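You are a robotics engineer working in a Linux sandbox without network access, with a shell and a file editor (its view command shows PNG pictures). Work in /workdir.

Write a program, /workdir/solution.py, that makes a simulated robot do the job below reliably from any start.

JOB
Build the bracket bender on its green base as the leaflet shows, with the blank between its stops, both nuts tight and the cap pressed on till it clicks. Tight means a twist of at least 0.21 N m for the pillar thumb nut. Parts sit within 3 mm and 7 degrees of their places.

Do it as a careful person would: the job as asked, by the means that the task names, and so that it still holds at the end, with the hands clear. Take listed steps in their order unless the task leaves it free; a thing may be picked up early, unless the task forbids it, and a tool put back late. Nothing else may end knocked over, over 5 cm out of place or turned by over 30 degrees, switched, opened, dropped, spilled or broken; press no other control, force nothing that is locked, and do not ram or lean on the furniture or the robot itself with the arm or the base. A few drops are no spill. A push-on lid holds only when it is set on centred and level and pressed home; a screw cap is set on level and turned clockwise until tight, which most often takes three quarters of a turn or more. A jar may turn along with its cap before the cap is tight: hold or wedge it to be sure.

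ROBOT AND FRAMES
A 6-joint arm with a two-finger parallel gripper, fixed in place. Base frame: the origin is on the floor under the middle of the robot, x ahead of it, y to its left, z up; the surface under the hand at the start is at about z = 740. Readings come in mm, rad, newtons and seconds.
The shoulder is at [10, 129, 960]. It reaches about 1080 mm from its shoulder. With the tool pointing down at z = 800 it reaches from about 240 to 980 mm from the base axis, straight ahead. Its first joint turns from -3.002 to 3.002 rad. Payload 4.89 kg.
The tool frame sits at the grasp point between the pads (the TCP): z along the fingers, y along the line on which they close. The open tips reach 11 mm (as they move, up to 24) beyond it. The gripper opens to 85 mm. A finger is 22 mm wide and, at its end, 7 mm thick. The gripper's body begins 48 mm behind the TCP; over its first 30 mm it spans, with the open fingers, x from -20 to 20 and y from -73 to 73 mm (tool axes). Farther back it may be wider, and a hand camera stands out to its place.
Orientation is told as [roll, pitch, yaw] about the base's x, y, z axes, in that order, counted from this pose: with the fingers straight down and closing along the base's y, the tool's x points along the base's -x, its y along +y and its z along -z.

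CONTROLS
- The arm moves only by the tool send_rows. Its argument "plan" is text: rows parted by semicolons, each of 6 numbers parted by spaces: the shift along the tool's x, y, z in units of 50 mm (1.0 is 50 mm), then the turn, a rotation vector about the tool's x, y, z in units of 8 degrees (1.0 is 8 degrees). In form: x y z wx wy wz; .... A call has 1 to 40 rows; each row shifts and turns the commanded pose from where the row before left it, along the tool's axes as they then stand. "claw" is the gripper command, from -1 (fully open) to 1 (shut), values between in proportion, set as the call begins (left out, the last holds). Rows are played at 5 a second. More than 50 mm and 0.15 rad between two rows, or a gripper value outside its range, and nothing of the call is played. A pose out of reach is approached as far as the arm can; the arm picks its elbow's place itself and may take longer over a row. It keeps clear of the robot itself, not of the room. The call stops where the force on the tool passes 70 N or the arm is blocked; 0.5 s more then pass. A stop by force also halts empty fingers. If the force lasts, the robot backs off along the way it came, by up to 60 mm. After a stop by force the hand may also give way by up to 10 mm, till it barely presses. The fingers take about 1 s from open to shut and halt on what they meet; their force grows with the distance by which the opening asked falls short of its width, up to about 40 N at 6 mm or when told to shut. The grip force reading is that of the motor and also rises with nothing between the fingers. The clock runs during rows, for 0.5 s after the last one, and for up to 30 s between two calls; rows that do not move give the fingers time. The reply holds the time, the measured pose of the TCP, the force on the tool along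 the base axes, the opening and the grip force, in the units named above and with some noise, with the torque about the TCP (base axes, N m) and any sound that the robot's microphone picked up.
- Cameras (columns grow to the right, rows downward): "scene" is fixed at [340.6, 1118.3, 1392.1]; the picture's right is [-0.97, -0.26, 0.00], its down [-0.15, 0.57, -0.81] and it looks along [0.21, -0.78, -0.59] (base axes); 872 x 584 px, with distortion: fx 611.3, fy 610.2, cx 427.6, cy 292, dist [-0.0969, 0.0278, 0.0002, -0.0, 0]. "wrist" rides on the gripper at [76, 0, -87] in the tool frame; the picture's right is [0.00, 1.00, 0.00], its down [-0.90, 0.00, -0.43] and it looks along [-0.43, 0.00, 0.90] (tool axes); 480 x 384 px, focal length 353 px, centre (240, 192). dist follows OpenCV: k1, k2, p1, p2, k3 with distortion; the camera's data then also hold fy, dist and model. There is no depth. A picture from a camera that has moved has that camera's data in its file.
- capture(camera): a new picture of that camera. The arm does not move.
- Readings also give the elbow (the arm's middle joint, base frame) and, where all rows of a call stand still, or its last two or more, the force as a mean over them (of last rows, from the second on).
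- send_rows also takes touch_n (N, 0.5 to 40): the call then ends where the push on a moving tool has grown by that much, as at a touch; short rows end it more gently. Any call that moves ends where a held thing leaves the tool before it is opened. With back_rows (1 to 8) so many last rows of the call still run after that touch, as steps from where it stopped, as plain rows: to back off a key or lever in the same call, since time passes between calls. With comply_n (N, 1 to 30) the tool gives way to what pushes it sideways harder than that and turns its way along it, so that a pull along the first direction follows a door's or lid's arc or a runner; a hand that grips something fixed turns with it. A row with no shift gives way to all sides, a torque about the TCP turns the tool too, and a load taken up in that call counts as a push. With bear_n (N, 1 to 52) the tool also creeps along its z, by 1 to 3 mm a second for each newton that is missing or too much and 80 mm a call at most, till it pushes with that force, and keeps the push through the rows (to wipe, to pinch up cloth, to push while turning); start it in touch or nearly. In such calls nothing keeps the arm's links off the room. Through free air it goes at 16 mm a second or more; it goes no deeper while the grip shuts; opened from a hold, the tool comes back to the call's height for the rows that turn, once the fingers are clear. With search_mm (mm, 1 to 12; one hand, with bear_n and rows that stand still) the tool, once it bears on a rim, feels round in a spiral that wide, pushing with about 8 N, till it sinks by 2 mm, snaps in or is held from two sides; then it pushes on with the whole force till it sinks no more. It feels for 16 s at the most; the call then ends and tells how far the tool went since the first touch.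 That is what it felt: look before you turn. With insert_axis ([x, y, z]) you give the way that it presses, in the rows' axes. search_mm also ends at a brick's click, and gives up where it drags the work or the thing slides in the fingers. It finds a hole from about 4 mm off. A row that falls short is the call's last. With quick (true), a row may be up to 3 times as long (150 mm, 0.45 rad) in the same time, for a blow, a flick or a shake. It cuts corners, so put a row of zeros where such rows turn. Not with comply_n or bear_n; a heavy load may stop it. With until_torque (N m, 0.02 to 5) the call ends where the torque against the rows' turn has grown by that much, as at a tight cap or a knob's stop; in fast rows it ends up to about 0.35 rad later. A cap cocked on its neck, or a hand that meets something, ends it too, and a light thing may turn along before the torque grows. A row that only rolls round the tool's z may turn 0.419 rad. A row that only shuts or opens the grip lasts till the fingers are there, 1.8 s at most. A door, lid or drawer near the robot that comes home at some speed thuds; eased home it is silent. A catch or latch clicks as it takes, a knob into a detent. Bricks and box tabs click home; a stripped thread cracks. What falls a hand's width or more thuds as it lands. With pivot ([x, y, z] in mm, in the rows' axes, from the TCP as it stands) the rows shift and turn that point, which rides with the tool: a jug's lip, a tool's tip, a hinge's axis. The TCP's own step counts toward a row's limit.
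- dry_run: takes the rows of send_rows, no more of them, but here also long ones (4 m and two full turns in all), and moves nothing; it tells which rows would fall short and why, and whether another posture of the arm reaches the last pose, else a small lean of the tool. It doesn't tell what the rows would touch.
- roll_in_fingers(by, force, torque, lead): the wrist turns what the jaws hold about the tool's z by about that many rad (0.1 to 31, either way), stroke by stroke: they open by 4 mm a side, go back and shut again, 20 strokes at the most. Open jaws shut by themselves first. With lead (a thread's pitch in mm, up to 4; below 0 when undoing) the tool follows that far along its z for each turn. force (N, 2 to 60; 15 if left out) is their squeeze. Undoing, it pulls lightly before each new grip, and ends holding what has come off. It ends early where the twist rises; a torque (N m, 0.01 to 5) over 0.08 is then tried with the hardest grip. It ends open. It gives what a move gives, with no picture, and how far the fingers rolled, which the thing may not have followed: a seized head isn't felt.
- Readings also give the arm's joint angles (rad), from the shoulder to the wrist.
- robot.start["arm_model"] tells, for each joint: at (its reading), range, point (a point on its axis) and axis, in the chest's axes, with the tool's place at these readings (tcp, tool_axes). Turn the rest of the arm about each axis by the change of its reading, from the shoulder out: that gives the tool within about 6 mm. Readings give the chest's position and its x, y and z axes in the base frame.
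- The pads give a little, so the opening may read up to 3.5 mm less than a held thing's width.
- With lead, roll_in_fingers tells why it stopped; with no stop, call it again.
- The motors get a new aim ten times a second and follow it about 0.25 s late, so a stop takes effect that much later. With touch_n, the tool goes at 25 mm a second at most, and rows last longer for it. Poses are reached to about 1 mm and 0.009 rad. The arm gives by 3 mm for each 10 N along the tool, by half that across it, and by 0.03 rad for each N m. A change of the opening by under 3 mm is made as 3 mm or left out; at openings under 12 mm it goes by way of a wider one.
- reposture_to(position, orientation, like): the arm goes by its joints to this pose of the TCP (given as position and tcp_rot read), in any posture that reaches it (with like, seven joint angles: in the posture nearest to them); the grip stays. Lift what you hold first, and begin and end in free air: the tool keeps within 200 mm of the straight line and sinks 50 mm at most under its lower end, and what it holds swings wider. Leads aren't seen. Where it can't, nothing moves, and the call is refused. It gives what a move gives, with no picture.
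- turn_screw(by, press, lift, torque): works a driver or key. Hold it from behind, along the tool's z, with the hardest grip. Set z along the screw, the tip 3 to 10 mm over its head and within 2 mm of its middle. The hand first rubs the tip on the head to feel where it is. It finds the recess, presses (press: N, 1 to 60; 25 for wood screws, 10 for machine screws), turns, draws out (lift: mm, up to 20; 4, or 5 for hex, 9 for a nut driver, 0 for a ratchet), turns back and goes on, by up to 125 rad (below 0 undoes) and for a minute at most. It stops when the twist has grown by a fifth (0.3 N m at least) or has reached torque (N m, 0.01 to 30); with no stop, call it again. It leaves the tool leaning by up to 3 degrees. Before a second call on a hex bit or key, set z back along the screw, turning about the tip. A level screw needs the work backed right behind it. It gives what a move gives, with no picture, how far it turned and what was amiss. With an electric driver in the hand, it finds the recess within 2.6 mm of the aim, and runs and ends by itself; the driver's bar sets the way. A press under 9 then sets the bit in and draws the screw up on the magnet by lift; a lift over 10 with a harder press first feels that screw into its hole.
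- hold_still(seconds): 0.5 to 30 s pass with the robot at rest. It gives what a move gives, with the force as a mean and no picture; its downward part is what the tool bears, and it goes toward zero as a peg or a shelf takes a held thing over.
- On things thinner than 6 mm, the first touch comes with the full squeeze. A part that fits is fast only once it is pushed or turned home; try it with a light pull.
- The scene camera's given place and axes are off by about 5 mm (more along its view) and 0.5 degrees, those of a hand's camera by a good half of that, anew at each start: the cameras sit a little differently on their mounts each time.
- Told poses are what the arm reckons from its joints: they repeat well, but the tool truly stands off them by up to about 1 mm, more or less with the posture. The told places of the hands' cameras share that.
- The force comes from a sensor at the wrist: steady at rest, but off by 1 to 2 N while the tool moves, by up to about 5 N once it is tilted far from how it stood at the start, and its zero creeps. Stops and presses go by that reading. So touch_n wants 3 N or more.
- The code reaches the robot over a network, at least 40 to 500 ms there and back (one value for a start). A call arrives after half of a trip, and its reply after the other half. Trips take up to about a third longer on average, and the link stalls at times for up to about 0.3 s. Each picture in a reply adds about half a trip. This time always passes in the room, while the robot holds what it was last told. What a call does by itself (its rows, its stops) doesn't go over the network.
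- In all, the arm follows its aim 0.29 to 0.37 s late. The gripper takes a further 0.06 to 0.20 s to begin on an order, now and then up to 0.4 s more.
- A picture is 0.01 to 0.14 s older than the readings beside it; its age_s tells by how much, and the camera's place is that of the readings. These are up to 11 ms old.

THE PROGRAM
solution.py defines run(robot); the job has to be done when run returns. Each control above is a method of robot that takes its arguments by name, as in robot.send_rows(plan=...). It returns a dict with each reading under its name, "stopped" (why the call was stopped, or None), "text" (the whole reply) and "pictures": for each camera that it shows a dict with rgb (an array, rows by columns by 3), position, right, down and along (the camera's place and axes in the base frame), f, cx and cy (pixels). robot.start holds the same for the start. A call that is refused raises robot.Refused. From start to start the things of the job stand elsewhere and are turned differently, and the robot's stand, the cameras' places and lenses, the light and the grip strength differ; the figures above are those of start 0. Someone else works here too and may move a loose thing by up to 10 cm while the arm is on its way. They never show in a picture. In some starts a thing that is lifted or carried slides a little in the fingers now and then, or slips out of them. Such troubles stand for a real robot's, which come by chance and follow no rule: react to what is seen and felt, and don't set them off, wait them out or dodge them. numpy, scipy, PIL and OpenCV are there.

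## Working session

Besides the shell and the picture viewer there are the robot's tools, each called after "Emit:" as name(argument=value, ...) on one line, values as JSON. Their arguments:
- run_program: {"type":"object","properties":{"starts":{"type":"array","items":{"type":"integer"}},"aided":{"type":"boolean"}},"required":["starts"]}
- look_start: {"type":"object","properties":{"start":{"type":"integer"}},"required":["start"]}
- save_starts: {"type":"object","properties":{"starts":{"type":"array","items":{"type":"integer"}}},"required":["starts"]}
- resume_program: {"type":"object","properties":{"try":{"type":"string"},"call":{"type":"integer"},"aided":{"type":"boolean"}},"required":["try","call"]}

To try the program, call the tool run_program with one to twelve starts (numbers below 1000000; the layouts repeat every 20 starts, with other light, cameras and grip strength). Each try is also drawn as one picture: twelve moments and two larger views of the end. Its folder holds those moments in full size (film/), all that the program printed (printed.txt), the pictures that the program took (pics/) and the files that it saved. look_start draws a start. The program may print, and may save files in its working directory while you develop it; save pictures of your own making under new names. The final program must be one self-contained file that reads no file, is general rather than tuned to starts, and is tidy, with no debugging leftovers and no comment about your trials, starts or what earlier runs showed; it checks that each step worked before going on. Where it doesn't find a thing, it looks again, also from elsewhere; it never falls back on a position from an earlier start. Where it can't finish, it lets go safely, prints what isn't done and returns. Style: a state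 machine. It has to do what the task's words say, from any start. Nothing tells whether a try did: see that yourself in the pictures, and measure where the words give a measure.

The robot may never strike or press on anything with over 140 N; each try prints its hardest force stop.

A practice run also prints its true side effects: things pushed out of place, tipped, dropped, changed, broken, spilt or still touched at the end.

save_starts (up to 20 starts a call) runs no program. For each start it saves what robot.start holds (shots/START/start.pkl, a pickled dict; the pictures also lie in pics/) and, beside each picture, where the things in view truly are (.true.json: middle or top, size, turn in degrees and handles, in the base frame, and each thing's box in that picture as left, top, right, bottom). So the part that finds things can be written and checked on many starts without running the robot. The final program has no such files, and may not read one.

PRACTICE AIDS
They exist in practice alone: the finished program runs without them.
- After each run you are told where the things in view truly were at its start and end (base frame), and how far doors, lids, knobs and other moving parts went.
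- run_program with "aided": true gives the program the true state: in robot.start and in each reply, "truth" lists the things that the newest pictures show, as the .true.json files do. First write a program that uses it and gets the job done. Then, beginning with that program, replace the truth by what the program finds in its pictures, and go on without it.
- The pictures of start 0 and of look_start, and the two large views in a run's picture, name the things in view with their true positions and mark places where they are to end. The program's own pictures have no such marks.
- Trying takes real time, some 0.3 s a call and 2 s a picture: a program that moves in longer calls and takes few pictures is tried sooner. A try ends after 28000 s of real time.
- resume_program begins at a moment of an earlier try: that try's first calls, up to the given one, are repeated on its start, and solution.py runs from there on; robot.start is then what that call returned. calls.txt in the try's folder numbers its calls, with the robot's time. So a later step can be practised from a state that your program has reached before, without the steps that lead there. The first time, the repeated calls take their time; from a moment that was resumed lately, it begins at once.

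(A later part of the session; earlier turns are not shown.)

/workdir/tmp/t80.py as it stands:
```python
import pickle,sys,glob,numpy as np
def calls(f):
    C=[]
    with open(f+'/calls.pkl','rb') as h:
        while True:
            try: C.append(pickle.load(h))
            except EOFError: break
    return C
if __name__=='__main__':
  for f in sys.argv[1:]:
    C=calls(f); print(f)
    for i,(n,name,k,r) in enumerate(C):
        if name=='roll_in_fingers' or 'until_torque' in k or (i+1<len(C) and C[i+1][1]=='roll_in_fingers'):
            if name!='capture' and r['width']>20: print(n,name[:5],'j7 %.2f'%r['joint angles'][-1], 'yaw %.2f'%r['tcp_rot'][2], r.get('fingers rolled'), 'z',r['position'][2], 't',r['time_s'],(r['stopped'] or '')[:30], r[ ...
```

```bash
cd /workdir && grep -n "TROUBLE" runs/024_start315/log.txt | head -5; n=$(grep -n "TROUBLE" runs/024_start315/log.txt | head -1 | cut -d: -f1); sed -n "$((n-24)),$((n+14))p" runs/024_start315/log.txt | cut -c1-220
```

```text
375:TROUBLE the plate does not go in
380:TROUBLE the base is not in sight
385:TROUBLE the base is not in sight
390:TROUBLE the base is not in sight
395:TROUBLE the base is not in sight
  bottom False [ 0.06 -0.15 -0.07] 0.00 [1.5, -0.5, 3.3]
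RELEASE t=737 cpu=60 call=284 spring 90.00
CHECK t=741 cpu=60 call=286 spring 90.00
  stack 0.75 (0.09 -0.12 -0.00 | 0.0 0.0 -0.0) far 0.72 (-0.11 0.03 0.01 | -0.0 0.0 -0.2)
  check spring 0.78 (-0.16 0.53 0.05 | 0.0 -0.0 0.0) off 0.55 raised 0.81 (0.08 0.85 0.46 | 0.3 -0.3 0.0) 0.56
  [v060 check]
CHOOSE t=743 cpu=60 call=288 plate 0
  plan plate (671.4 -0.7 763.5) L0.0 Y-89.9 slant None open 68 room 10.80 lean 0.00 0.08 short 0.00 load [ 0.   -0.   24.81]
AIM t=743 cpu=61 call=289 plate 0
  aim plate (671.6 -0.6 763.5) L0.0 Y-89.9 0.72 (-0.14 0.22 0.00 | 0.0 -0.0 0.0)
  [v061 aim]
TAKE t=751 cpu=61 call=292 plate 0
  at (0.19 0.00 -0.28 | 0.1 0.3 -0.2) 68.00
  shut 54.00 26.10 [1.2, -0.5, 2.2]
  lifted 54.00 [2.0, -0.1, -4.5] [0.02, 0.27, -0.01]
BRING t=764 cpu=61 call=296 plate 0
  load   0.24 [ 0.28 -0.01  0.  ] [ 0.    0.02 -0.01] 54.00
  load   0.35 [ 0.   -0.1   2.15] [ 0.   -0.06 -0.  ] 54.00
  load * 0.38 [ 0.21 -0.09  1.95] [ 0.01 -0.81 -0.01] 54.00
  [v062 load]
  stack 0.75 (-0.20 0.10 -0.00 | 0.0 -0.0 -0.2) far 0.55 (-1.41 0.83 0.00 | 0.0 -0.0 0.1)
INSERT t=769 cpu=61 call=298 plate 0
  start False (-0.02 -0.04 -0.41 | 0.1 -0.2 0.0)
  bottom True [ 0.19  0.06 21.91] 0.00 [1.0, -0.3, -0.7]
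TROUBLE the plate does not go in
RECOVER t=778 cpu=61 call=301 plate 0
REVIEW t=784 cpu=61 call=304 plate 0
  seek base 0.39 (0.48 0.05 0.00 | 0.0 0.0 0.2)
  [v063 seek]
TROUBLE the base is not in sight
RECOVER t=789 cpu=61 call=306 plate 0
REVIEW t=791 cpu=61 call=307 plate 0
  seek base 0.39 (0.20 0.04 0.00 | 0.0 0.0 0.3)
  [v064 seek]
TROUBLE the base is not in sight
RECOVER t=793 cpu=62 call=309 plate 0
REVIEW t=796 cpu=62 call=310 plate 0
  seek base 0.38 (0.17 0.45 0.00 | -0.0 0.0 0.5)
  [v065 seek]
```

```bash
cd /workdir && cat tmp/t81.py | head -30; python tmp/t81.py runs/024_start315 294 304 | cut -c1-330; echo; n=$(grep -n "plate does not go in" runs/024_start314/log.txt | head -1 | cut -d: -f1); sed -n "$((n-14)),$((n+14))p" runs/024_start314/log.txt | cut -c1-200
```

```text
import sys; sys.path.insert(0,'tmp')
from t80 import calls
import numpy as np
C=calls(sys.argv[1]); lo,hi=int(sys.argv[2]),int(sys.argv[3])
for n,name,k,r in C:
    if lo<=n<=hi and name not in('capture',):
        if name=='dry_run': print(n,'dry',r['text'][:200].replace('\n',' ')); continue
        print(n,name[:5],{a:(b if a!='plan' else b.count(';')+1) for a,b in k.items()},r['position'],r['tcp_rot'],'J',r['joint angles'],'F',r['ft_force'],'w',r['width'],(r['stopped'] or '')[:60], {a:b for a,b in r.items() if a not in ('position','tcp_rot','joint angles','ft_force','ft_torque','width','stopped','text','time_s','grip_force','elbow','chest position','chest axes','pictures') and 'mean' not in a})
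294 send_ {'plan': 21, 'touch_n': 6} [672.6, -0.8, 783.5] [-0.002, 0.005, -1.567] J [-0.223, 0.581, 0.0, 1.819, 2.396, 1.567, 1.344] F [1.4, 0.1, -0.8] w 68.0  {"joints allow a turn about the tool's z of": [1.571, -4.363]}
295 send_ {'plan': 1, 'claw': 1.0} [672.4, -0.5, 785.0] [0.0, 0.004, -1.567] J [-0.223, 0.579, 0.0, 1.82, 2.398, 1.567, 1.344] F [1.2, -0.5, 2.2] w 54.0  {"joints allow a turn about the tool's z of": [1.571, -4.363]}
296 send_ {'plan': 7, 'touch_n': 25} [672.1, -0.6, 804.9] [0.0, 0.004, -1.567] J [-0.223, 0.543, 0.0, 1.812, 2.354, 1.567, 1.344] F [2.0, -0.1, -4.5] w 54.0  {"joints allow a turn about the tool's z of": [1.571, -4.363]}
297 send_ {'plan': 20} [583.4, 256.6, 890.8] [0.002, 0.003, -0.754] J [0.222, 0.353, 0.0, 1.833, 2.185, 1.567, 0.977] F [1.0, 0.1, -4.0] w 54.0  {"joints allow a turn about the tool's z of": [2.094, -4.014]}
299 send_ {'plan': 6} [585.3, 255.8, 888.6] [0.0, 0.011, -0.763] J [0.218, 0.36, 0.0, 1.827, 2.182, 1.562, 0.981] F [1.5, 0.4, -4.1] w 54.0  {"joints allow a turn about the tool's z of": [2.094, -4.014]}
300 send_ {'plan': 4, 'touch_n': 6} [585.2, 255.8, 879.2] [0.0, 0.011, -0.763] J [0.218, 0.374, 0.0, 1.838, 2.206, 1.562, 0.981] F [0.7, 0.5, -3.6] w 54.0  {"joints allow a turn about the tool's z of": [2.094, -4.014]}
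301 send_ {'plan': 38, 'touch_n': 8} [585.4, 255.9, 857.2] [0.002, 0.017, -0.763] J [0.215, 0.407, 0.0, 1.857, 2.255, 1.557, 0.979] F [1.0, -0.3, -0.7] w 36.0 stopped in row 19: the held thing left the tool; the command {"joints allow a turn about the tool's z of": [2.094, -4.014], 'stopped in row 19': 'the held thing left the t
302 send_ {'plan': 7, 'touch_n': 20} [585.3, 255.4, 885.9] [0.002, 0.017, -0.763] J [0.215, 0.363, 0.0, 1.829, 2.185, 1.555, 0.977] F [1.1, -0.2, -1.3] w 0.0  {"joints allow a turn about the tool's z of": [2.094, -4.014]}
303 send_ {'plan': 1, 'claw': 0.8352941176470589} [585.3, 255.4, 885.9] [0.002, 0.017, -0.763] J [0.215, 0.363, 0.0, 1.829, 2.185, 1.555, 0.977] F [1.4, -0.1, -1.4] w 7.9  {"joints allow a turn about the tool's z of": [2.094, -4.014]}
304 send_ {'plan': 2} [585.7, 254.9, 930.7] [0.002, 0.017, -0.763] J [0.213, 0.305, 0.0, 1.777, 2.073, 1.555, 0.977] F [1.8, -0.1, -1.2] w 7.9  {"joints allow a turn about the tool's z of": [2.094, -4.014]}

  [v091 aim]
TAKE t=1023 cpu=98 call=396 plate 0
  at (0.64 -0.05 -0.45 | -0.1 0.0 -0.1) 68.40
  shut 54.00 34.40 [-0.3, 0.7, 4.5]
  lifted 54.00 [-0.6, 0.0, -3.6] [0.0, -0.07, 0.01]
BRING t=1036 cpu=98 call=400 plate 0
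  load   0.25 [0.27 0.04 0.  ] [0.01 0.03 0.04] 54.00
  load   0.32 [0.02 0.04 1.89] [-0.   -0.06  0.07] 54.00
  load * 0.38 [0.14 0.06 1.73] [-0.02 -1.73  0.03] 54.00
  [v092 load]
  stack 0.60 (-0.37 -0.58 -0.01 | 0.0 0.0 -0.0) far 0.57 (-0.15 -1.46 -0.01 | -0.0 0.0 -0.5)
INSERT t=1044 cpu=98 call=402 plate 0
  start False (-0.68 0.28 -0.35 | 0.2 -0.0 0.2)
  bottom True [-0.28 -1.11 27.52] 0.00 [-0.3, 0.4, 0.8]
TROUBLE the plate does not go in
RECOVER t=1053 cpu=98 call=405 plate 0
REVIEW t=1058 cpu=98 call=408 plate 0
  seek base 0.45 (0.41 -0.65 0.00 | -0.0 0.0 -0.3)
  [v093 seek]
  check plate 0.74 (-0.87 3.83 0.13 | 0.0 0.0 0.3) off 4.50 raised 0.74 (-0.87 3.89 0.21 | 0.2 0.1 0.3) 0.41
  [v094 check]
  [v095 check]
CHOOSE t=1074 cpu=99 call=414 plate 0
STUDY t=1074 cpu=99 call=414 plate 0
   rival plate (646.9 323.5 814.3) L0.0 Y89.3 0.75
  polish plate (646.9 323.5 814.3) L0.0 Y89.3 0.75 -> plate (646.8 323.5 814.3) L0.3 Y89.3 0.75
  study plate (646.9 323.5 814.3) L0.0 Y89.3 0.75
  [v096 study]
  [v097 study]
```

```bash
cd /workdir && cat src/50_arm.py
```

```text
# ---------------------------------------------------------------- the arm

GIVE = 0.33  # how far the arm gives for each newton
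BODY = 290.0  # the radius round the shoulder that the hand keeps out of


class Trouble(Exception):
    """A step that did not work."""


class Arm:
    """Moves the tool from pose to pose, and knows which poses it can take."""

    def __init__(self, robot):
        self.robot, self.reply = robot, robot.start
        self.shoulder = np.add(robot.start["chest position"], robot.start["arm_model"]["point"][0])
        self.offset = np.eye(4)  # from the told tool frame to the one between the pads
        self.bias = np.zeros(3)  # from the told places of the tool to those that the hand camera tells
        self.aim = self.pose  # where the rows so far have sent the tool
        self.heard = ""

    @property
    def pose(self):
        pose = shift(*self.reply["position"] + self.bias)
        pose[:3, :3] = Rotation.from_euler("xyz", self.reply["tcp_rot"]).as_matrix()
        return pose @ DOWN @ self.offset

    @property
    def width(self):
        return self.reply["width"]

    def anchor(self, eye):
        """Goes on from where the hand camera's told place puts the tool."""
        self.bias = self.bias + eye - carry(self.pose @ inverse(self.offset), EYE)
        self.aim = self.pose

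    def posture(self, pose):
        """For a pose of the tool: the arm's bearing, its stretch, the wrist's roll and the wrist's corners."""
        wrist = carry(pose, [0, 0, -242])
        x, y, _ = wrist - self.shoulder
        bearing = np.arctan2(y, x) - np.arcsin(min(1, 134 / np.hypot(x, y)))
        side = np.array([-np.sin(bearing), np.cos(bearing), 0])
        forward = unit(np.cross(pose[:3, 2], side))
        corners = np.array([wrist, wrist - 100 * forward, wrist - 100 * forward - 134 * side])
        roll = np.arctan2(forward @ pose[:3, 1], -forward @ pose[:3, 0])
        return bearing, np.linalg.norm(corners[2] - self.shoulder), roll, corners

    def reaches(self, pose):
        _, stretch, roll, corners = self.posture(pose)
        return 160 < stretch < 808 and abs(roll) < 2.85 and self.clears_body(corners[0], pose[:3, 3])

    def unfolded(self, pose):
        """The pose, made as much more upright as it takes to keep the elbow from folding too far."""
        for share in (0, 0.5, 1):
            righted = nudged(pose, np.r_[0, 0, 0, -share * swing_of(pose)], pose[:3, 3])
            if self.posture(righted)[1] > 190:
                break
        return righted

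    def clears_body(self, *points):
        return all(np.hypot(*(point - self.shoulder)[:2]) > BODY for point in points)

    def between(self, start, goal):
        """The poses on the way to a goal; the hand rolls the way that the wrist's range allows."""
        ends = []
        for pose in (start, goal):
            swing = swing_of(pose)
            yaw, bearing = heading(turn(*-swing) @ pose @ DOWN), self.posture(pose)[0]
            ends.append(np.r_[pose[:3, 3], swing, bearing + wrap(yaw - bearing)])
        change = ends[1] - ends[0]
        angle = np.linalg.norm(change[3:6]) + abs(change[6])
        count = int(max(np.linalg.norm(change[:3]) / 40, angle / 0.14)) + 1
        return [shift(*q[:3]) @ turn(*q[3:6]) @ turn(z=q[6]) @ DOWN for q in np.linspace(*ends, count + 1)[1:]]

    def rows(self, poses):
        told = [pose @ inverse(self.offset) for pose in [self.aim, *poses]]
        steps = [inverse(a) @ b for a, b in zip(told, told[1:])]
        return ";".join(" ".join(f"{v:.5f}" for v in [*step[:3, 3] / 50, *rotvec(step) / np.radians(8)])
                        for step in steps)

    def route(self, goals):
        poses = [self.aim]
        for goal in goals:
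            poses += self.between(poses[-1], goal)
        return poses[1:]

    def can(self, *goals):
        """Whether a dry run takes the tool down to each of these poses in turn."""
        poses = self.route([shift(z=up) @ goal for goal in goals for up in (120, 0, 120)])
        reply = self.robot.dry_run(plan=self.rows(poses[::-(1 + len(poses) // 40)][::-1]))
        log("  dry", reply["text"][:150]) if "would fall short" in reply else 0  # dev
        return "would fall short" not in reply

    def call(self, control, **arguments):
        """Calls a control; tells why it stopped, or None."""
        self.reply = getattr(self.robot, control)(**arguments)
        self.aim = self.pose
        self.heard += self.reply.get("heard") or ""
        log("  HEARD", self.reply["heard"], self.reply["stopped"]) if self.reply.get("heard") else 0  # dev
        return self.reply["stopped"]

    def play(self, poses, **options):
        """Sends the rows that lead through these poses; tells why the arm stopped early, or None."""
        for first in range(0, len(poses), 40):
            piece = poses[first:first + 40]
            if self.call("send_rows", plan=self.rows(piece), **options):
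                break
            if self.miss(piece[-1]) < 12:
                self.aim = piece[-1]
        return self.reply["stopped"]

    def miss(self, pose):
        """How far the tool is from a pose, its turn counted at the hand's length."""
        error = inverse(self.pose) @ pose
        return max(np.linalg.norm(error[:3, 3]), 150 * np.linalg.norm(rotvec(error)))

    def go(self, *goals, width=None, exact=True):
        """Moves through free air. An exact move ends with a step long enough for the motors to take up its aim."""
        poses = self.route(goals) + ([shift(z=5) @ goals[-1] @ turn(z=0.04)] + [goals[-1]] * 4 if exact else [])
        stopped = self.play(poses, **({} if width is None else claw(width)))
        if stopped or self.miss(goals[-1]) > 7:
            self.aim = self.pose
            if not stopped or "blocked" in stopped:
                passed = poses[:np.argmin([self.miss(pose) for pose in poses])]
                self.play(self.route(passed[:-4:-1] or [self.aim]))
            raise Trouble(f"the arm did not arrive ({(stopped or 'out of reach').split(';')[0]})")

    def creep(self, goal, force, step=1.2, way=UP):
        """Comes to a pose along an axis in short rows; tells whether a touch of this force ended the move."""
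        length = way @ (self.aim - goal)[:3, 3]
        rests = np.linspace(length, 0, 1 + max(1, int(abs(length) / step)))[1:]
        touched = bool(self.play([shift(*rest * way) @ goal for rest in rests], touch_n=force))
        on_line = shift(*way * (way @ (self.pose - goal)[:3, 3])) @ goal
        if touched and "changed" in self.reply["stopped"] and self.miss(on_line) < 7:
            self.aim = on_line
        return touched

    def bear(self, force, seconds=1, way=(0, 0, 0), **options):
        """Pushes straight down with this force while it goes a level way, then eases off where the tool got to."""
        poses = [shift(*np.multiply(way, share)) @ self.aim for share in np.linspace(-0.4, 1, 5 * seconds).clip(0)]
        stopped = self.call("send_rows", plan=self.rows(poses), bear_n=force,
                            insert_axis=list(-self.aim[2, :3]), **options)
        log("  bear", self.reply["ft_force"], {k: v for k, v in self.reply.items() if k in ("heard", "stopped", "the tool went since the first touch")})  # dev
        here = self.pose
        if not stopped:
            self.aim = shift(*-GIVE * np.array(self.reply["ft_force"])) @ here
        self.play([here])

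    def set_width(self, width):
        self.play([self.aim], **claw(width))


def claw(width):
    return {"claw": float(np.clip(1 - width / 42.5, -1, 1))}
```

```bash
cd /workdir && grep -h "seek base" runs/0{17,18,19,20,21,24}_*/log.txt | awk '{print $3, $4, $5, $6, $10}' | sort -n | uniq | awk 'NR<=45' | column -c 200; echo; n=$(grep -n "TROUBLE" runs/024_start300/log.txt | cut -d: -f1 | tr '\n' ' '); echo $n; grep -n "TROUBLE" runs/024_start300/log.txt | head -8
```

```text
134 173 262 371 583 690 768 888 944 1001 1054 1107 1166 1222 1275 1327 1382 1434 1487 1540 1592
134:TROUBLE there is no room to grip the dowel
173:TROUBLE the arm did not arrive (stopped in row 6: the held thing left the tool)
262:TROUBLE the dowel is not where it was
371:TROUBLE the base is not where it was
583:TROUBLE the base is not where it was
690:TROUBLE the arm did not arrive (stopped in row 10: the held thing left the tool)
768:TROUBLE the arm did not arrive (stopped in row 3: the held thing left the tool)
888:TROUBLE the punch is not where it wasbash: column: command not found
```

```bash
cd /workdir && cat src/40_find.py
```

```text
# ---------------------------------------------------------------- finding things

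RESTING = (20, 20, 0.7, 0.004, 0.004, 0.5)
LEANING = (9, 9, 9, 0.3, 0.3, 0.3)
SLIDING = (5, 5, 0.05, 0.0003, 0.0003, 0.2)


def slide(thing, views, spans, others=(), axes=np.eye(3)):
    """The thing at the best of a grid of shifts along and turns about the axes, each within its span."""
    frame = np.kron(np.eye(2), axes)
    steps = np.array(list(itertools.product(*(np.linspace(-s, s, 17 if s else 1) for s in spans)))) @ frame.T
    total = np.zeros(len(steps))
    for view in views:
        points, halves = view.edges_of(thing, others)
        points, normals = points[::1 + len(points) // 200], across(halves)[::1 + len(points) // 200]
        if len(points) > 3:
            moves = np.float32(view.levers(points, normals, thing.middle) @ steps.T)
            reach = min(abs(moves).max(), 60) + 1
            offsets, slope = view.slopes(points, normals, reach)
            merit = cv2.dilate(slope / (slope + 0.15), np.ones((1, 1 + 2 * int(reach / 8))))
            merit -= merit.mean(1, keepdims=True)
            columns = np.clip(np.rint((moves - offsets[0]) * 2).astype(int), 0, len(offsets) - 1)
            total += np.take_along_axis(merit, columns, 1).sum(0)
    return thing.at(nudged(thing.pose, steps[total.argmax()], thing.middle)) if total.any() else thing


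def fit(thing, views, others=(), slack=RESTING, reaches=(4, 2.5, 1.5, 1.2), axes=np.eye(3)):
    """The thing, shifted and turned till its edges lie on those in the pictures.

    slack: how freely it may shift along and turn about the axes.
    """
    frame = np.kron(np.eye(2), axes)
    stiffness, moved = frame @ np.diag(np.array(slack) ** -2.0) @ frame.T, np.zeros(6)
    for reach in reaches:
        normal, pull = stiffness.copy(), -stiffness @ moved
        for view in views:
            points, halves = view.edges_of(thing, others)
            if len(points) > 3:
                miss, strength = view.find_edges(points, across(halves), reach)
                weight = strength ** 2 / (strength ** 2 + 0.08 ** 2) / (1 + (miss / (0.25 + reach / 4)) ** 2)
                levers = view.levers(points, across(halves), thing.middle)
                normal += levers.T @ (levers * weight[:, None])
                pull += levers.T @ (miss * weight)
        step = np.linalg.solve(normal, pull)
        thing, moved = thing.at(nudged(thing.pose, step, thing.middle)), moved + step
    return thing


def support(thing, views, others=(), fresh=False):
    """The share of a thing's visible edges that the pictures confirm; if fresh, with edges of nothing else."""
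    hits, count = 0.0, 0.0
    for view in views:
        points, halves = view.edges_of(thing, others)
        if len(points):
            miss, strength = view.find_edges(points, across(halves), 1.6)
            counts = view.sample(view.mask, view.project(points))[:, 0] / 255 if fresh else np.ones(len(points))
            hits += counts @ (strength ** 2 / (strength ** 2 + 0.06 ** 2) * np.exp(-(miss / 1.1) ** 2))
            count += 0.75 * counts.sum() + 0.25 * len(view.edges_of(thing)[0] if fresh else points)
    return hits / max(count, thing.shape.enough)


def has_colour(thing, views, others=()):
    """Whether the pictures show the thing's own colour on it, or on its top, which mirrors nothing but the light."""
    skin = carry(thing.pose, thing.shape.skin)
    for points in (skin, skin[thing.distance(skin + UP) > 0.7]):
        points, samples = points[::1 + len(points) // 100], []
        for view in views:
            seen = points[view.shows(points, [thing, *others])]
            if len(seen):
                red, green, blue = np.log(view.sample(view.rgb, view.project(seen))[:, 0].T + 8.0)
                samples.extend(np.c_[red - green, blue - green, green - view.brightness])
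        if samples and thing.kind.colour in colour_names(*np.median(samples, 0)):
            return True
    return False


def colour_names(red, blue, shade):
    """What a colour may be called, from the logarithms of its red and blue over its green and of its brightness."""
    if red > 0.45:
        return ["red"]
    if red > -0.03 and -blue - 1.5 * abs(red) > 0.16:
        return ["brass"]
    if red < -0.2 or red - blue > 0.6:
        return []
    return ["steel", "dark"] if red - blue < 0.3 and shade < -0.18 else ["steel"]


def gleam(dowel, views, others, play=0):
    """How clearly the pictures show the streak of light along a lying dowel, whose outline is faint, from 0 to 1;
    and the dowel moved onto that streak, each end by as much as the play."""
    share, level = spread(-1, 1, 0.15), unit(np.cross(dowel.pose[:3, 2], UP))
    axis = dowel.middle + np.outer(13 * share, dowel.pose[:3, 2])
    moves = np.array(list(itertools.product(np.linspace(-play, play, 1 + 4 * play), repeat=2)))
    total, count = np.zeros(len(moves)), 3
    for view in views:
        seen, side = view.shows(axis, others), 3.4 * unit(np.cross(dowel.pose[:3, 2], view.eye - dowel.middle))
        if seen.any():
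            points = axis[seen] + (moves[:, :1] + moves[:, 1:] * share[seen])[..., None] * level
            logs = np.log([view.sample(view.rgb, view.project(points + k * side)) + 30.0 for k in (-1, 0, 1)])
            (left, top, right), white = logs[..., 1], (logs[..., 1] - logs[..., 2]).mean(0) < 0.22
            total += (white * np.tanh((top - np.maximum(left, right)).clip(0) / 0.2)).sum(1)
            count += seen.sum()
    aside, skew = moves[total.argmax()]
    return total.max() / count, dowel.at(nudged(dowel.pose, np.r_[aside * level, 0, 0, -skew / 13], dowel.middle))


def gleams(part):
    return part.kind is DOWEL and abs(part.pose[2, 2]) < 0.5


def verdict(part, views, others, fresh=False):
    """How well the pictures bear a part out, from 0 to 1."""
    if not has_colour(part, views, others):
        return 0.0
    return support(part, views, others, fresh) * (0.8 + gleam(part, views, others)[0] if gleams(part) else 1)


def trued(part):
    """The part, set exactly upright or level if it nearly is."""
    slant = lean(part.pose)
    error = round(slant / (np.pi / 2)) * np.pi / 2 - slant
    axis = unit(np.cross(UP, part.pose[:3, 2]))
    return part.at(nudged(part.pose, np.r_[0, 0, 0, axis * error], part.middle)) if abs(error) < 0.03 else part


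def settle(part, views, others, fresh=False):
    """A part fitted to the pictures, level or else leaning on something, and the verdict on it."""
    views = [view for view in views if view.covers(part.middle, part.shape.size)]
    part = fit(part, views, others, reaches=(3, 2, 1.5, 1.2))
    score = verdict(part, views, others, fresh)
    span = min(7, 0.25 * part.shape.size)
    if gleams(part):
        other = gleam(part, views, others, 4)[1]
        axes = np.c_[other.pose[:3, 2], np.cross(UP, other.pose[:3, 2]), UP]
        other = fit(slide(other, views, (8, 0, 0, 0, 0, 0), others, axes), views, others,
                    (3, 0.15, 0.1, 0.002, 0.002, 0.015), (2, 1.5, 1.2), axes)
        if verdict(other, views, others, fresh) > score:
            part, score = other, verdict(other, views, others, fresh)
    for slack in (RESTING, LEANING)[:len(views)]:
        if 0.15 < score < 0.6:
            if slack is RESTING:
                other = fit(slide(part, views, (span, span, 0, 0, 0, 0.15), others), views, others)
            else:
                other = fit(part, views, others, slack, np.geomspace(1.4 * span, 1.2, 8))
            if verdict(other, views, others, fresh) > score + (0.04 if slack is RESTING else 0.08):
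                part, score = other, verdict(other, views, others, fresh)
    return trued(part), score


def polish(part, views, others):
    """The part, or a clearly better fit of it from starts that lean a little to each side."""
    slant = min(0.25, 4.5 / part.shape.size)
    starts = [part.at(nudged(part.pose, slant * np.array([0, 0, 0, x, y, 0]), part.middle))
              for x, y in ((0, 0), (1, 0), (-1, 0), (0, 1), (0, -1))]
    tried = [fit(start, views, others, (3, 3, 3, 0.2, 0.2, 0.2), (4, 3, 2, 1.5, 1.2)) for start in starts]
    best = max(tried, key=lambda guess: support(guess, views, others))
    log("  polish", ps(part), support(part, views, others), "->", ps(best), support(best, views, others))  # dev
    return trued(best) if support(best, views, others) > support(part, views, others) + 0.06 else part


class Relief:
    """The unexplained edges of some pictures, laid on level planes round a place."""

    def __init__(self, views, centre, radius, step):
        self.views, self.step = views, step
        self.corner, self.count = np.array(centre[:2]) - radius, int(2 * radius / step)
        self.layers = {}

    def layer(self, level):
        """The mean edge direction at a level, as the cosine and the sine of twice its angle."""
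        if level not in self.layers:
            total, weight = np.zeros((2, self.count, self.count), np.float32), 0.4
            for view in self.views:
                square = self.corner, self.step, self.count, level * 3 * self.step
                fresh = view.laid_flat(view.mask, *square) / np.float32(255)
                if fresh.any():
                    flat = cv2.log(np.float32(view.laid_flat(view.rgb, *square, cv2.BORDER_REPLICATE)) + 30)
                    dx, dy = cv2.Sobel(flat, -1, 1, 0, scale=0.25), cv2.Sobel(flat, -1, 0, 1, scale=0.25)
                    cos, sin = (cv2.transform(v, np.ones((1, 3))) for v in (dy * dy - dx * dx, -2 * dx * dy))
                    total += np.array([cos, sin]) * (fresh / (cv2.magnitude(cos, sin) + 0.1 ** 2))
                    weight = weight + fresh
            self.layers[level] = [cv2.GaussianBlur(part / weight, (0, 0), 0.7) for part in total]
        return self.layers[level]

    def scores(self, thing):
        """How well the thing, which stands at the origin, would match at each place."""
        points, halves = thing.shape.edges(carry(inverse(thing.pose), [0.0, 0.0, 1e5]))
        points, halves = carry(thing.pose, points), halves @ thing.pose[:3, :3].T
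        length = np.cumsum(np.linalg.norm(halves[:, :2], axis=1))
        level = np.searchsorted(length, spread(0, length[-1], max(length[-1] / 70, self.step)))
        total = np.zeros((self.count, self.count), np.float32)
        for (x, y, z), (tx, ty, _) in zip(points[level] / self.step, halves[level]):
            x, y, angle = round(x), round(y), 2 * np.arctan2(ty, tx)
            source = np.s_[max(y, 0):self.count + min(y, 0), max(x, 0):self.count + min(x, 0)]
            target = total[max(-y, 0):self.count + min(-y, 0), max(-x, 0):self.count + min(-x, 0)]
            for part, share in zip(self.layer(round(z / 3)), (np.cos(angle), np.sin(angle))):
                cv2.scaleAdd(part[source], share / len(level), target, target)
        return total

    def moved(self, thing, row, column):
        return thing.at(shift(*self.corner + self.step * np.array([column, row])) @ thing.pose)

    def best(self, thing):
        """The thing, which stands at the origin, at the place that suits it best, and its score there."""
        scores = self.scores(thing)
        return self.moved(thing, *divmod(scores.argmax(), self.count)), scores.max()

    def peaks(self, things):
        """The places that suit one of these things, which stand at the origin; the best first."""
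        best, which = np.zeros((self.count, self.count), np.float32), np.zeros((self.count, self.count), int)
        for number, thing in enumerate(things):
            scores = self.scores(thing)
            which[scores > best] = number
            best = np.maximum(best, scores)
        rows, columns = np.nonzero((best > 0.1) & (best == cv2.dilate(best, np.ones((7, 7)))))
        for index in np.argsort(-best[rows, columns])[:25]:
            yield self.moved(things[which[rows[index], columns[index]]], rows[index], columns[index])


def laid(kind, slant, floor, rolls):
    """The thing over the origin, resting on a floor at this lean, after each of these turns about its axis."""
    for roll in rolls:
        thing = kind.at(turn(y=slant) @ turn(z=roll))
        x, y, _ = thing.middle
        yield thing.at(shift(-x, -y, floor - thing.hull[:, 2].min()) @ thing.pose)


def resting(kind, slant, floor, step, rolls):
    """The thing over the origin in each way that it can rest at this lean on this floor."""
    flat = abs(np.sin(slant)) < 0.1
    yaws = spread(0, kind.period if flat else 2 * np.pi, min(0.27, 3.2 * step / kind.shape.size))
    rolls = np.arange(rolls) * np.pi / rolls if kind.period and not flat else [0.0]
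    return [thing.at(turn(z=yaw) @ thing.pose) for thing in laid(kind, slant, floor, rolls) for yaw in yaws]


def tumbled(kind, views, centre, others):
    """Guesses at a part that leans in any way near a point, each with the verdict on it."""
    size, flat = kind.shape.size, kind in (DIE, BLANK, PLATE)
    step = np.interp(size, (15, 40, 110), (1.0, 1.7, 2.5))
    relief = Relief(views, centre, 25 + size, step)

    def ranked(things, rises):
        found = (relief.best(thing.at(shift(*(centre[2] + rise * step) * UP - thing.middle) @ thing.pose))
                 for thing in things for rise in rises)
        return [part for part, _ in sorted(found, key=lambda guess: -guess[1])]

    slants = spread(0.1, 0.5 if flat else np.pi / 2 if kind in EITHER_WAY_UP else 3.05, min(0.3, 4.5 * step / size))
    ways = ranked([thing for slant in slants for thing in resting(kind, slant, 0, 1.3 * step, 4)], (-9, -2, 5))
    coloured = (part for part in ranked(ways[:20], range(-14, 10, 2))[:80] if has_colour(part, views, others))
    fitted = (fit(part, views, others, LEANING, (7, 5, 4, 3, 2, 1.5, 1.2)) for part in itertools.islice(coloured, 25))
    return [(trued(part), verdict(part, views, others, True)) for part in fitted]


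def patches(kind, views, centre, radius, count):
    """The places where a patch of the base's green or of a board's wood colour has that thing's outline."""
    step, z = 5.0, TABLE_Z - kind.shape.low[2]
    corner, size = np.array(centre[:2]) - radius, int(2 * radius / step)
    coloured = np.zeros((size, size), np.float32)
    for view in views:
        logs = np.log(np.float32(view.rgb) + 8)
        logs -= logs[..., 1:2]
        red, _, blue = cv2.split(logs - np.median(logs[::4, ::4], (0, 1)))
        tone = np.minimum(-red / 0.1, -blue / 0.04) if kind is BASE else np.minimum((red - blue) / 0.15, 20 * red + 2)
        coloured = np.maximum(coloured, view.laid_flat(np.clip(tone - 1, 0, 1), corner, step, size, z))
    coloured = cv2.morphologyEx(coloured, cv2.MORPH_CLOSE, cv2.getStructuringElement(cv2.MORPH_ELLIPSE, (15, 15)))
    x, y = np.meshgrid(*[step * np.arange(-40, 41)] * 2)
    yaws, scores = spread(0, np.pi, 0.06), []
    for yaw in yaws:
        far = kind.shape.solids[0].distance(carry(turn(z=-yaw), np.stack([x, y, 0 * x], -1)))
        inside, rim = far <= 0, (far > 0) & (far < 25)
        scores.append(cv2.filter2D(coloured, -1, np.float32(inside / inside.sum() - rim / rim.sum()),
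                                   borderType=cv2.BORDER_CONSTANT))
    best, found = np.max(scores, 0), []
    while len(found) < count and best.max() > 0.3:
        row, column = np.unravel_index(best.argmax(), best.shape)
        yaw = yaws[np.argmax([score[row, column] for score in scores])]
        found.append(kind.at(shift(*(corner + step * np.array([column, row])), z) @ turn(z=yaw)))
        cv2.circle(best, (int(column), int(row)), int(230 / step), 0, -1)
    return found


def calibrate(views, base):
    """The error in the camera's told pose and the base's true pose, from views of the base; or None."""
    seen = []
    for view in views:
        guess = fit(slide(base, [view], (10, 10, 0, 0, 0, 0.03)), [view], slack=(20, 20, 20, 0.05, 0.05, 0.1))
        if support(guess, [view]) > 0.45:
            points = view.edges_of(guess)[0][::3]
            seen.append((view, carry(inverse(guess.pose), points), view.project(points)))
    if len(seen) < len(views) - 2:
        return None

    def unpack(x):
        return shift(*x[:3]) @ turn(*x[3:6]), nudged(base.pose, x[6:], base.pose[:3, 3])

    def misses(x):
        correction, pose = unpack(x)
        found = [x / [3, 3, 3, 0.008, 0.008, 0.008, 20, 20, 3, 0.002, 0.002, 0.1]]
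        for view, points, pixels in seen:
            view.pose = view.told @ correction
            found.append(0.3 * (view.project(carry(pose, points)) - pixels).ravel())
        return np.concatenate(found)

    result = least_squares(misses, np.zeros(12), loss="soft_l1", x_scale="jac")
    log("cal rms", np.sqrt(np.mean(result.fun[12:] ** 2)) / 0.3, result.x[:3], np.degrees(result.x[3:6]), len(seen))  # dev
    correction, pose = unpack(result.x)
    for view in views:
        view.pose = view.told @ correction
    return correction, base.at(pose)


def pads_offset(views):
    """Where the open fingers stand in the told tool frame, from pictures of them before various things; or None."""
    view = copy.copy(views[0])
    view.rgb, view.screens = np.uint8(np.mean([each.rgb for each in views], 0)), []
    axes = view.tool[:3, :3]
    pads = slide(Thing(OPEN_PADS, view.tool), [view], (4, 4, 4, 0, 0, 0), axes=axes)
    pads = fit(pads, [view], slack=(5, 5, 5, 1e-4, 1e-4, 0.005), reaches=(3, 2, 1.5, 1.2), axes=axes)
    log("  pads", dp(view.tool, pads.pose), support(pads, [view]))  # dev
    return inverse(view.tool) @ pads.pose if support(pads, [view]) > 0.45 else None


def best_board(seed, view, kinds):
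    """The board that a patch of wood most likely is, judged by its own edges and by those of its largest part."""
    tried = []
    for kind, quarter in itertools.product(kinds, range(4)):
        guess = kind.at(seed.pose @ turn(z=quarter * np.pi / 2))
        guess = fit(slide(guess, [view], (20, 20, 0, 0, 0, 0.08)), [view], reaches=(3, 2, 1.5))
        part = HOMES[kind][0][0].at(guess.pose @ shift(*HOMES[kind][0][1:]))
        tried.append((support(guess, [view], [part]) + 0.7 * support(part, [view], [guess]), guess))
    return max(tried, key=lambda pair: pair[0])
```

```bash
cd /workdir && grep -h "seek base" runs/0{17,18,19,20,21,24}_*/log.txt | awk '{print $3, $4, $5, $10}' | sort -n | uniq | head -40 | paste - - - -; echo; sed -n '755,945p' runs/024_start300/log.txt | grep -v "\[v\|rival\|polish" | cut -c1-210
```

```text
0.19 (-54.87 -199.77 6.1)	0.19 (-56.84 -198.95 4.9)	0.21 (-16.72 -195.25 4.3)	0.21 (-23.01 -192.76 3.1)
0.21 (-56.16 -199.56 5.5)	0.22 (-52.20 -194.89 5.4)	0.22 (-7.66 -187.21 -0.9)	0.24 (-24.37 -195.87 4.7)
0.24 (-25.24 -195.38 3.4)	0.24 (-33.72 -195.87 6.5)	0.28 (-240.11 -189.61 30.4)	0.38 (0.01 0.16 0.3)
0.38 (0.17 0.45 0.5)	0.38 (0.40 0.43 0.3)	0.38 (0.47 0.23 0.4)	0.38 (0.61 0.52 0.5)
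0.39 (-0.04 0.29 0.3)	0.39 (0.02 0.30 0.2)	0.39 (0.05 0.28 0.3)	0.39 (0.10 0.24 0.3)
0.39 (0.20 0.04 0.3)	0.39 (0.48 0.05 0.2)	0.39 (0.60 0.34 0.4)	0.40 (-0.13 0.08 0.3)
0.45 (0.41 -0.65 -0.3)	0.49 (-0.29 0.19 -0.0)	0.49 (0.05 0.05 0.0)	0.50 (-0.02 0.06 0.1)
0.50 (-0.07 0.22 0.1)	0.50 (0.45 -0.82 -0.1)	0.50 (0.48 -0.43 -0.0)	0.51 (-0.01 -0.26 -0.0)
0.51 (-0.09 -0.08 0.1)	0.51 (-0.15 -0.11 -0.2)	0.51 (-0.23 -0.15 -0.0)	0.51 (-5.06 90.51 1.4)
0.51 (0.05 0.40 0.0)	0.51 (0.13 0.12 0.1)	0.51 (0.23 -0.06 -0.2)	0.52 (-0.03 0.20 0.1)

  stack 0.53 (-0.26 -0.34 0.01 | 0.0 0.0 -0.1) far 0.53 (-0.26 -0.34 0.01 | 0.0 0.0 -0.1)
  check plate 0.67 (0.12 -0.08 0.19 | -0.0 -0.1 0.3) off 0.80 raised 0.66 (0.14 -0.10 0.22 | -0.1 -0.3 0.4) 0.89
CHOOSE t=1801 cpu=256 call=641 bush -90.00
  plan bush (542.3 87.4 757.3) L0.0 Y-0.1 slant None open 44 room 11.28 lean 0.00 0.30 short 0.00 load [ 0.    0.   36.65]
AIM t=1801 cpu=256 call=642 bush -90.00
  aim bush (542.6 87.6 757.3) L0.0 Y-0.1 0.48 (0.32 0.18 -0.00 | 0.0 0.0 0.0)
TAKE t=1810 cpu=256 call=645 bush -90.00
  at (-0.06 0.18 0.77 | 0.2 -0.1 -0.2) 44.40
  shut 29.20 21.70 [-0.2, -0.1, 0.2]
  lifted 29.20 [0.2, -0.9, -1.2] [0.13, 0.03, -0.02]
BRING t=1821 cpu=256 call=649 bush -90.00
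TROUBLE the arm did not arrive (stopped in row 3: the held thing left the tool)
RECOVER t=1823 cpu=257 call=650 bush -90.00
REVIEW t=1826 cpu=257 call=652 bush -90.00
  seek base 0.65 (0.53 -0.01 0.01 | -0.0 -0.0 -0.0)
  check bush 0.15 (0.01 -0.37 0.09 | 0.0 0.0 -0.0) off 0.38 raised 0.21 (-0.16 0.40 24.36 | 1.7 0.2 0.0) 24.79
CHOOSE t=1842 cpu=257 call=658 bush -90.00
HUNT t=1842 cpu=257 call=658 bush -90.00
  board punch board (601.7 50.1 752.9) L0.1 Y-89.7 0.50
  doubtful [(0.54, 'bush (540.4 90.7 758.3) L0.0 Y-0.0'), (0.54, 'bush (540.3 90.5 758.0) L2.0 Y-8.5'), (0.54, 'bush (540.4 90.7 758.3) L0.0 Y0.0'), (0.54, 'bush (540.3 90.6 757.6) L1.9 Y-0.0')]
 close look at bush (540.4 90.7 758.3) L0.0 Y-0.0
  found bush (540.4 90.6 757.8) L0.0 Y0.0 0.66
CHOOSE t=1887 cpu=267 call=675 bush -90.00
AUDIT t=1887 cpu=267 call=675 bush -90.00
  stack 0.55 (0.15 0.14 -0.02 | 0.0 0.0 -0.0) far 0.55 (0.15 0.14 -0.02 | 0.0 0.0 -0.0)
  check plate 0.69 (-0.31 0.18 0.07 | -0.0 0.0 0.4) off 1.06 raised 0.69 (-0.33 0.14 0.04 | -0.5 0.0 0.4) 0.33
CHOOSE t=1900 cpu=267 call=680 bush -90.00
STUDY t=1900 cpu=267 call=680 bush -90.00
  study bush (540.4 90.6 757.6) L0.0 Y0.1 0.70
CHOOSE t=1915 cpu=268 call=685 bush -90.00
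  plan bush (540.4 90.6 757.6) L0.0 Y0.1 slant None open 44 room 11.19 lean 0.00 0.30 short 0.00 load [ 0.    0.   36.65]
AIM t=1915 cpu=269 call=686 bush -90.00
  aim bush (540.1 90.8 757.6) L0.0 Y0.1 0.51 (-0.34 0.15 -0.00 | -0.0 0.0 0.0)
TAKE t=1923 cpu=269 call=689 bush -90.00
  at (0.31 -0.49 -0.11 | -0.0 -0.0 -0.0) 44.00
  shut 29.20 22.10 [0.8, 0.8, 1.7]
  lifted 29.20 [0.2, -0.4, -1.2] [0.05, 0.02, -0.04]
BRING t=1935 cpu=269 call=693 bush -90.00
  load * 0.39 [ 0.03 -0.04  0.  ] [ 0.   -0.01  0.  ] 29.20
  load   0.42 [-0.01 -0.04  0.58] [-0.  0. -0.] 29.20
  load   0.42 [-0.   -0.07 -0.74] [-0.01 -3.08 -0.  ] 29.20
  stack 0.62 (-0.31 0.58 -0.00 | 0.0 -0.0 -0.1) far 0.62 (-0.31 0.58 -0.00 | 0.0 -0.0 -0.1)
INSERT t=1939 cpu=269 call=695 bush -90.00
  start False (0.28 0.48 0.18 | 0.3 0.3 -0.2)
  bottom False [ 0.21  0.49 -0.98] 0.00 [-0.2, 2.7, 3.1]
RELEASE t=1953 cpu=269 call=698 bush -90.00
CHECK t=1956 cpu=269 call=700 bush -90.00
  stack 0.66 (0.21 0.20 -0.00 | 0.0 0.0 -0.0) far 0.66 (0.21 0.18 -0.00 | 0.0 0.0 -0.1)
  check bush 0.41 (0.16 -0.24 0.02 | 0.0 0.0 -0.0) off 0.29 raised 0.41 (0.30 -0.27 -0.49 | 0.6 -0.2 -0.0) -0.32
CHOOSE t=1958 cpu=269 call=702 bush 90.00
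  plan bush (600.0 63.6 757.2) L0.0 Y-8.6 slant None open 44 room 12.00 lean 0.00 0.30 short 0.00 load [ 0.   -0.   36.65]
AIM t=1958 cpu=270 call=703 bush 90.00
  aim bush (599.5 63.6 757.2) L0.0 Y-8.6 0.49 (-0.47 -0.08 -0.01 | -0.0 0.0 -0.0)
TAKE t=1964 cpu=270 call=705 bush 90.00
  at (0.22 0.49 0.40 | -0.0 0.1 0.3) 44.40
  shut 29.20 21.80 [0.2, -1.3, -0.4]
  lifted 29.20 [-0.4, -0.2, -2.0] [0.01, -0.03, -0.03]
BRING t=1976 cpu=270 call=709 bush 90.00
  load * 0.41 [-0.07 -0.05  0.  ] [-0.01 -0.    0.  ] 29.20
  load   0.40 [-0.01 -0.05 -0.06] [-0.01  0.   -0.  ] 29.20
  load   0.40 [ 0.01 -0.04 -0.32] [-0.01 -1.83 -0.  ] 29.20
  stack 0.45 (0.11 -0.51 0.02 | 0.0 -0.0 -0.0) far 0.64 (0.14 -1.31 0.02 | 0.0 -0.0 0.1)
INSERT t=1981 cpu=270 call=711 bush 90.00
  start False (0.30 -0.02 0.51 | -0.0 -0.2 0.3)
  bottom False [ 0.56  0.23 -0.41] 0.00 [-0.2, -1.0, 0.5]
RELEASE t=1994 cpu=270 call=714 bush 90.00
CHECK t=1998 cpu=270 call=716 bush 90.00
  stack 0.69 (-0.08 0.10 0.01 | 0.0 -0.0 -0.0) far 0.66 (-0.09 0.35 0.02 | 0.0 0.0 -0.3)
  check bush 0.44 (0.08 -0.04 -0.01 | 0.0 -0.0 -0.0) off 0.09 raised 0.44 (0.36 -0.04 -0.21 | 0.2 -0.9 -0.0) 0.03
CHOOSE t=2000 cpu=271 call=718 punch 0
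STUDY t=2000 cpu=271 call=718 punch 0
  study punch (582.9 195.1 767.7) L40.9 Y87.7 0.58
CHOOSE t=2013 cpu=274 call=723 punch 0
  plan punch (582.9 195.1 767.7) L40.9 Y87.7 slant 0.00 open 49.60 room 5.01 lean 4.09 45.00 short 0.00 load [-25.1    0.    47.55]
AIM t=2013 cpu=276 call=724 punch 0
  aim punch (583.5 194.9 767.7) L40.9 Y86.9 0.26 (-0.11 -0.36 -0.10 | 0.5 -0.0 -0.6)
TROUBLE the punch is not where it was
RECOVER t=2027 cpu=276 call=727 punch 0
CHOOSE t=2029 cpu=276 call=728 punch 0
HUNT t=2029 cpu=276 call=728 punch 0
  board punch board (602.5 50.0 752.7) L0.2 Y-89.7 0.47
  doubtful [(0.27, 'punch (584.3 205.2 766.8) L0.0 Y91.3'), (0.26, 'punch (582.9 206.2 767.6) L0.0 Y90.2'), (0.25, 'punch (580.1 203.8 775.6) L0.0 Y95.2'), (0.23, 'punch (581.0 203.4 775.8) L0.0 Y90.8')]
 close look at punch (584.3 205.2 766.8) L0.0 Y91.3
  doubtful [(0.35, 'punch (584.4 205.1 768.8) L4.6 Y92.7'), (0.35, 'punch (584.4 205.1 768.9) L4.7 Y92.9'), (0.32, 'punch (583.6 193.3 762.0) L81.9 Y-91.4'), (0.24, 'punch (582.8 190.8 769.8) L82.0 Y-90.4')]
  tumbled []
 close look at punch (578.2 203.3 778.3) L82.1 Y-95.2
  doubtful [(0.3, 'punch (582.8 191.9 769.6) L82.0 Y-90.7'), (0.25, 'punch (578.5 199.8 769.5) L82.0 Y178.9'), (0.25, 'punch (588.2 199.6 767.3) L0.0 Y177.4'), (0.24, 'punch (582.4 208.0 767.0) L0.0 Y-178.7')]
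  tumbled [(0.43, 'punch (582.8 194.3 769.0) L42.7 Y86.7'), (0.43, 'punch (582.8 194.3 769.0) L42.7 Y86.7'), (0.43, 'punch (582.8 194.3 769.0) L42.7 Y86.7')]
  found punch (583.2 195.2 767.7) L41.3 Y88.0 0.43
CHOOSE t=2126 cpu=348 call=751 punch 0
STUDY t=2126 cpu=348 call=751 punch 0
  study punch (583.0 195.2 767.7) L41.2 Y88.1 0.56
CHOOSE t=2163 cpu=351 call=757 punch 0
  plan punch (583.0 195.2 767.7) L41.2 Y88.1 slant 0.00 open 49.60 room 4.35 lean 3.79 45.00 short 0.00 load [-25.1    0.    47.55]
AIM t=2163 cpu=353 call=758 punch 0
  aim punch (583.4 194.7 767.7) L41.2 Y87.7 0.26 (-0.36 -0.33 -0.32 | 0.3 -0.0 -0.3)
TROUBLE the punch is not where it was
RECOVER t=2177 cpu=353 call=761 punch 0
```

```bash
cd /workdir && cat tmp/vv.py | head -40; sed -n '876,890p' runs/024_start300/log.txt | cut -c1-200; sed -n '680,700p' runs/024_start300/log.txt | cut -c1-200
```

```text
# vv.py folder cols scale n1 n2 ... [crop] [raw]: montage of kept views with overlays
from dl import *
def lv(folder,n):
    f=glob.glob('/workdir/runs/%s/v%03d_*.pkl'%(folder,n))[0]; d=pickle.load(open(f,'rb')); v=View.__new__(View)
    v.rgb=cv2.imdecode(d['jpg'],1); v.lens=d['lens']; v.pose=v.told=d['pose']; v.tool=d['tool']; v.screens=[Thing(FINGER,p) for p in d['screens']]
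    v.size=v.rgb.shape[1::-1]; v.mask=np.full(v.rgb.shape[:2],255,np.uint8); v.things=[KN[k].at(p) for k,p in d['things']]; v.d=d; v.brightness=np.log(np.percentile(v.rgb[::8,::8,1],75)+8); return v
if __name__=='__main__':
    a=sys.argv[1:]; ims=[]
    for n in [int(x) for x in a[3:] if x.isdigit()]:
        v=lv(a[0],n); s=float(a[2])
        if 'crop' in a:
            im=draw(v,v.things[-1:],4,crop=25,size=int(s),others=v.things)
            if 'both' in a:
                p=v.project(v.edges_of(v.things[-1],v.things[:-1])[0]); lo=np.maximum(p.min(0)-25,0).astype(int); hi=(p.max(0)+25).astype(int)
                ims.append(cv2.resize(v.rgb[lo[1]:hi[1],lo[0]:hi[0],::-1],im.shape[1::-1],interpolation=cv2.INTER_CUBIC))
        else: im=draw(v,[] if 'raw' in a else v.things,s)
        cv2.putText(im,str(n),(3,14),0,.5,(0,0,255),1); ims.append(im)
    mont(ims,'/workdir/tmp/a.png',int(a[1]))
   rival punch (583.2 194.6 770.1) L82.0 Y-91.9 0.20
   rival punch (583.1 195.1 774.5) L82.0 Y87.7 0.18
   rival punch (583.4 194.9 774.8) L82.0 Y-93.1 0.17
  polish punch (582.9 195.1 767.7) L40.9 Y87.7 0.58 -> punch (582.9 195.1 767.8) L40.8 Y88.1 0.59
  study punch (582.9 195.1 767.7) L40.9 Y87.7 0.58
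  [v188 study]
  [v189 study]
CHOOSE t=2013 cpu=274 call=723 punch 0
  plan punch (582.9 195.1 767.7) L40.9 Y87.7 slant 0.00 open 49.60 room 5.01 lean 4.09 45.00 short 0.00 load [-25.1    0.    47.55]
AIM t=2013 cpu=276 call=724 punch 0
  aim punch (583.5 194.9 767.7) L40.9 Y86.9 0.26 (-0.11 -0.36 -0.10 | 0.5 -0.0 -0.6)
  [v190 aim]
TROUBLE the punch is not where it was
RECOVER t=2027 cpu=276 call=727 punch 0
CHOOSE t=2029 cpu=276 call=728 punch 0
  plan plate (673.1 50.0 763.0) L0.0 Y-89.9 slant None open 68 room 10.80 lean 0.00 0.30 short 0.00 load [ 0.   -0.   24.82]
AIM t=1544 cpu=169 call=572 plate 0
  aim plate (673.7 50.3 763.0) L0.1 Y-89.6 0.64 (-0.28 0.54 0.02 | 0.0 -0.1 0.2)
  [v145 aim]
TAKE t=1554 cpu=169 call=575 plate 0
  at (-0.66 0.97 -0.48 | -0.3 -0.1 -0.1) 68.30
  shut 54.10 21.80 [1.3, -0.9, 3.9]
  lifted 54.10 [-0.2, -1.2, -3.4] [0.14, -0.04, -0.03]
BRING t=1567 cpu=169 call=579 plate 0
  HEARD thud stopped in row 10: the held thing left the tool; the commanded pose is now the measured one
TROUBLE the arm did not arrive (stopped in row 10: the held thing left the tool)
RECOVER t=1570 cpu=169 call=580 plate 0
REVIEW t=1574 cpu=169 call=583 plate 0
  seek base 0.57 (-0.50 0.52 0.01 | -0.0 -0.0 0.2)
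  [v146 seek]
  check plate 0.00 (0.07 0.39 -0.11 | 0.0 -0.0 0.1) off 0.55 raised 0.00 (-0.03 0.57 -1.81 | -0.6 -0.1 -0.0) -1.26
  [v147 check]
  [v148 check]
CHOOSE t=1590 cpu=170 call=589 plate 0
HUNT t=1590 cpu=170 call=589 plate 0
  board punch board (602.2 49.3 752.1) L0.1 Y-89.8 0.42
```

```bash
cd /workdir && cd tmp && python vv.py 024_start300 3 330 188 189 190 crop both
```

```text
(no output)
```

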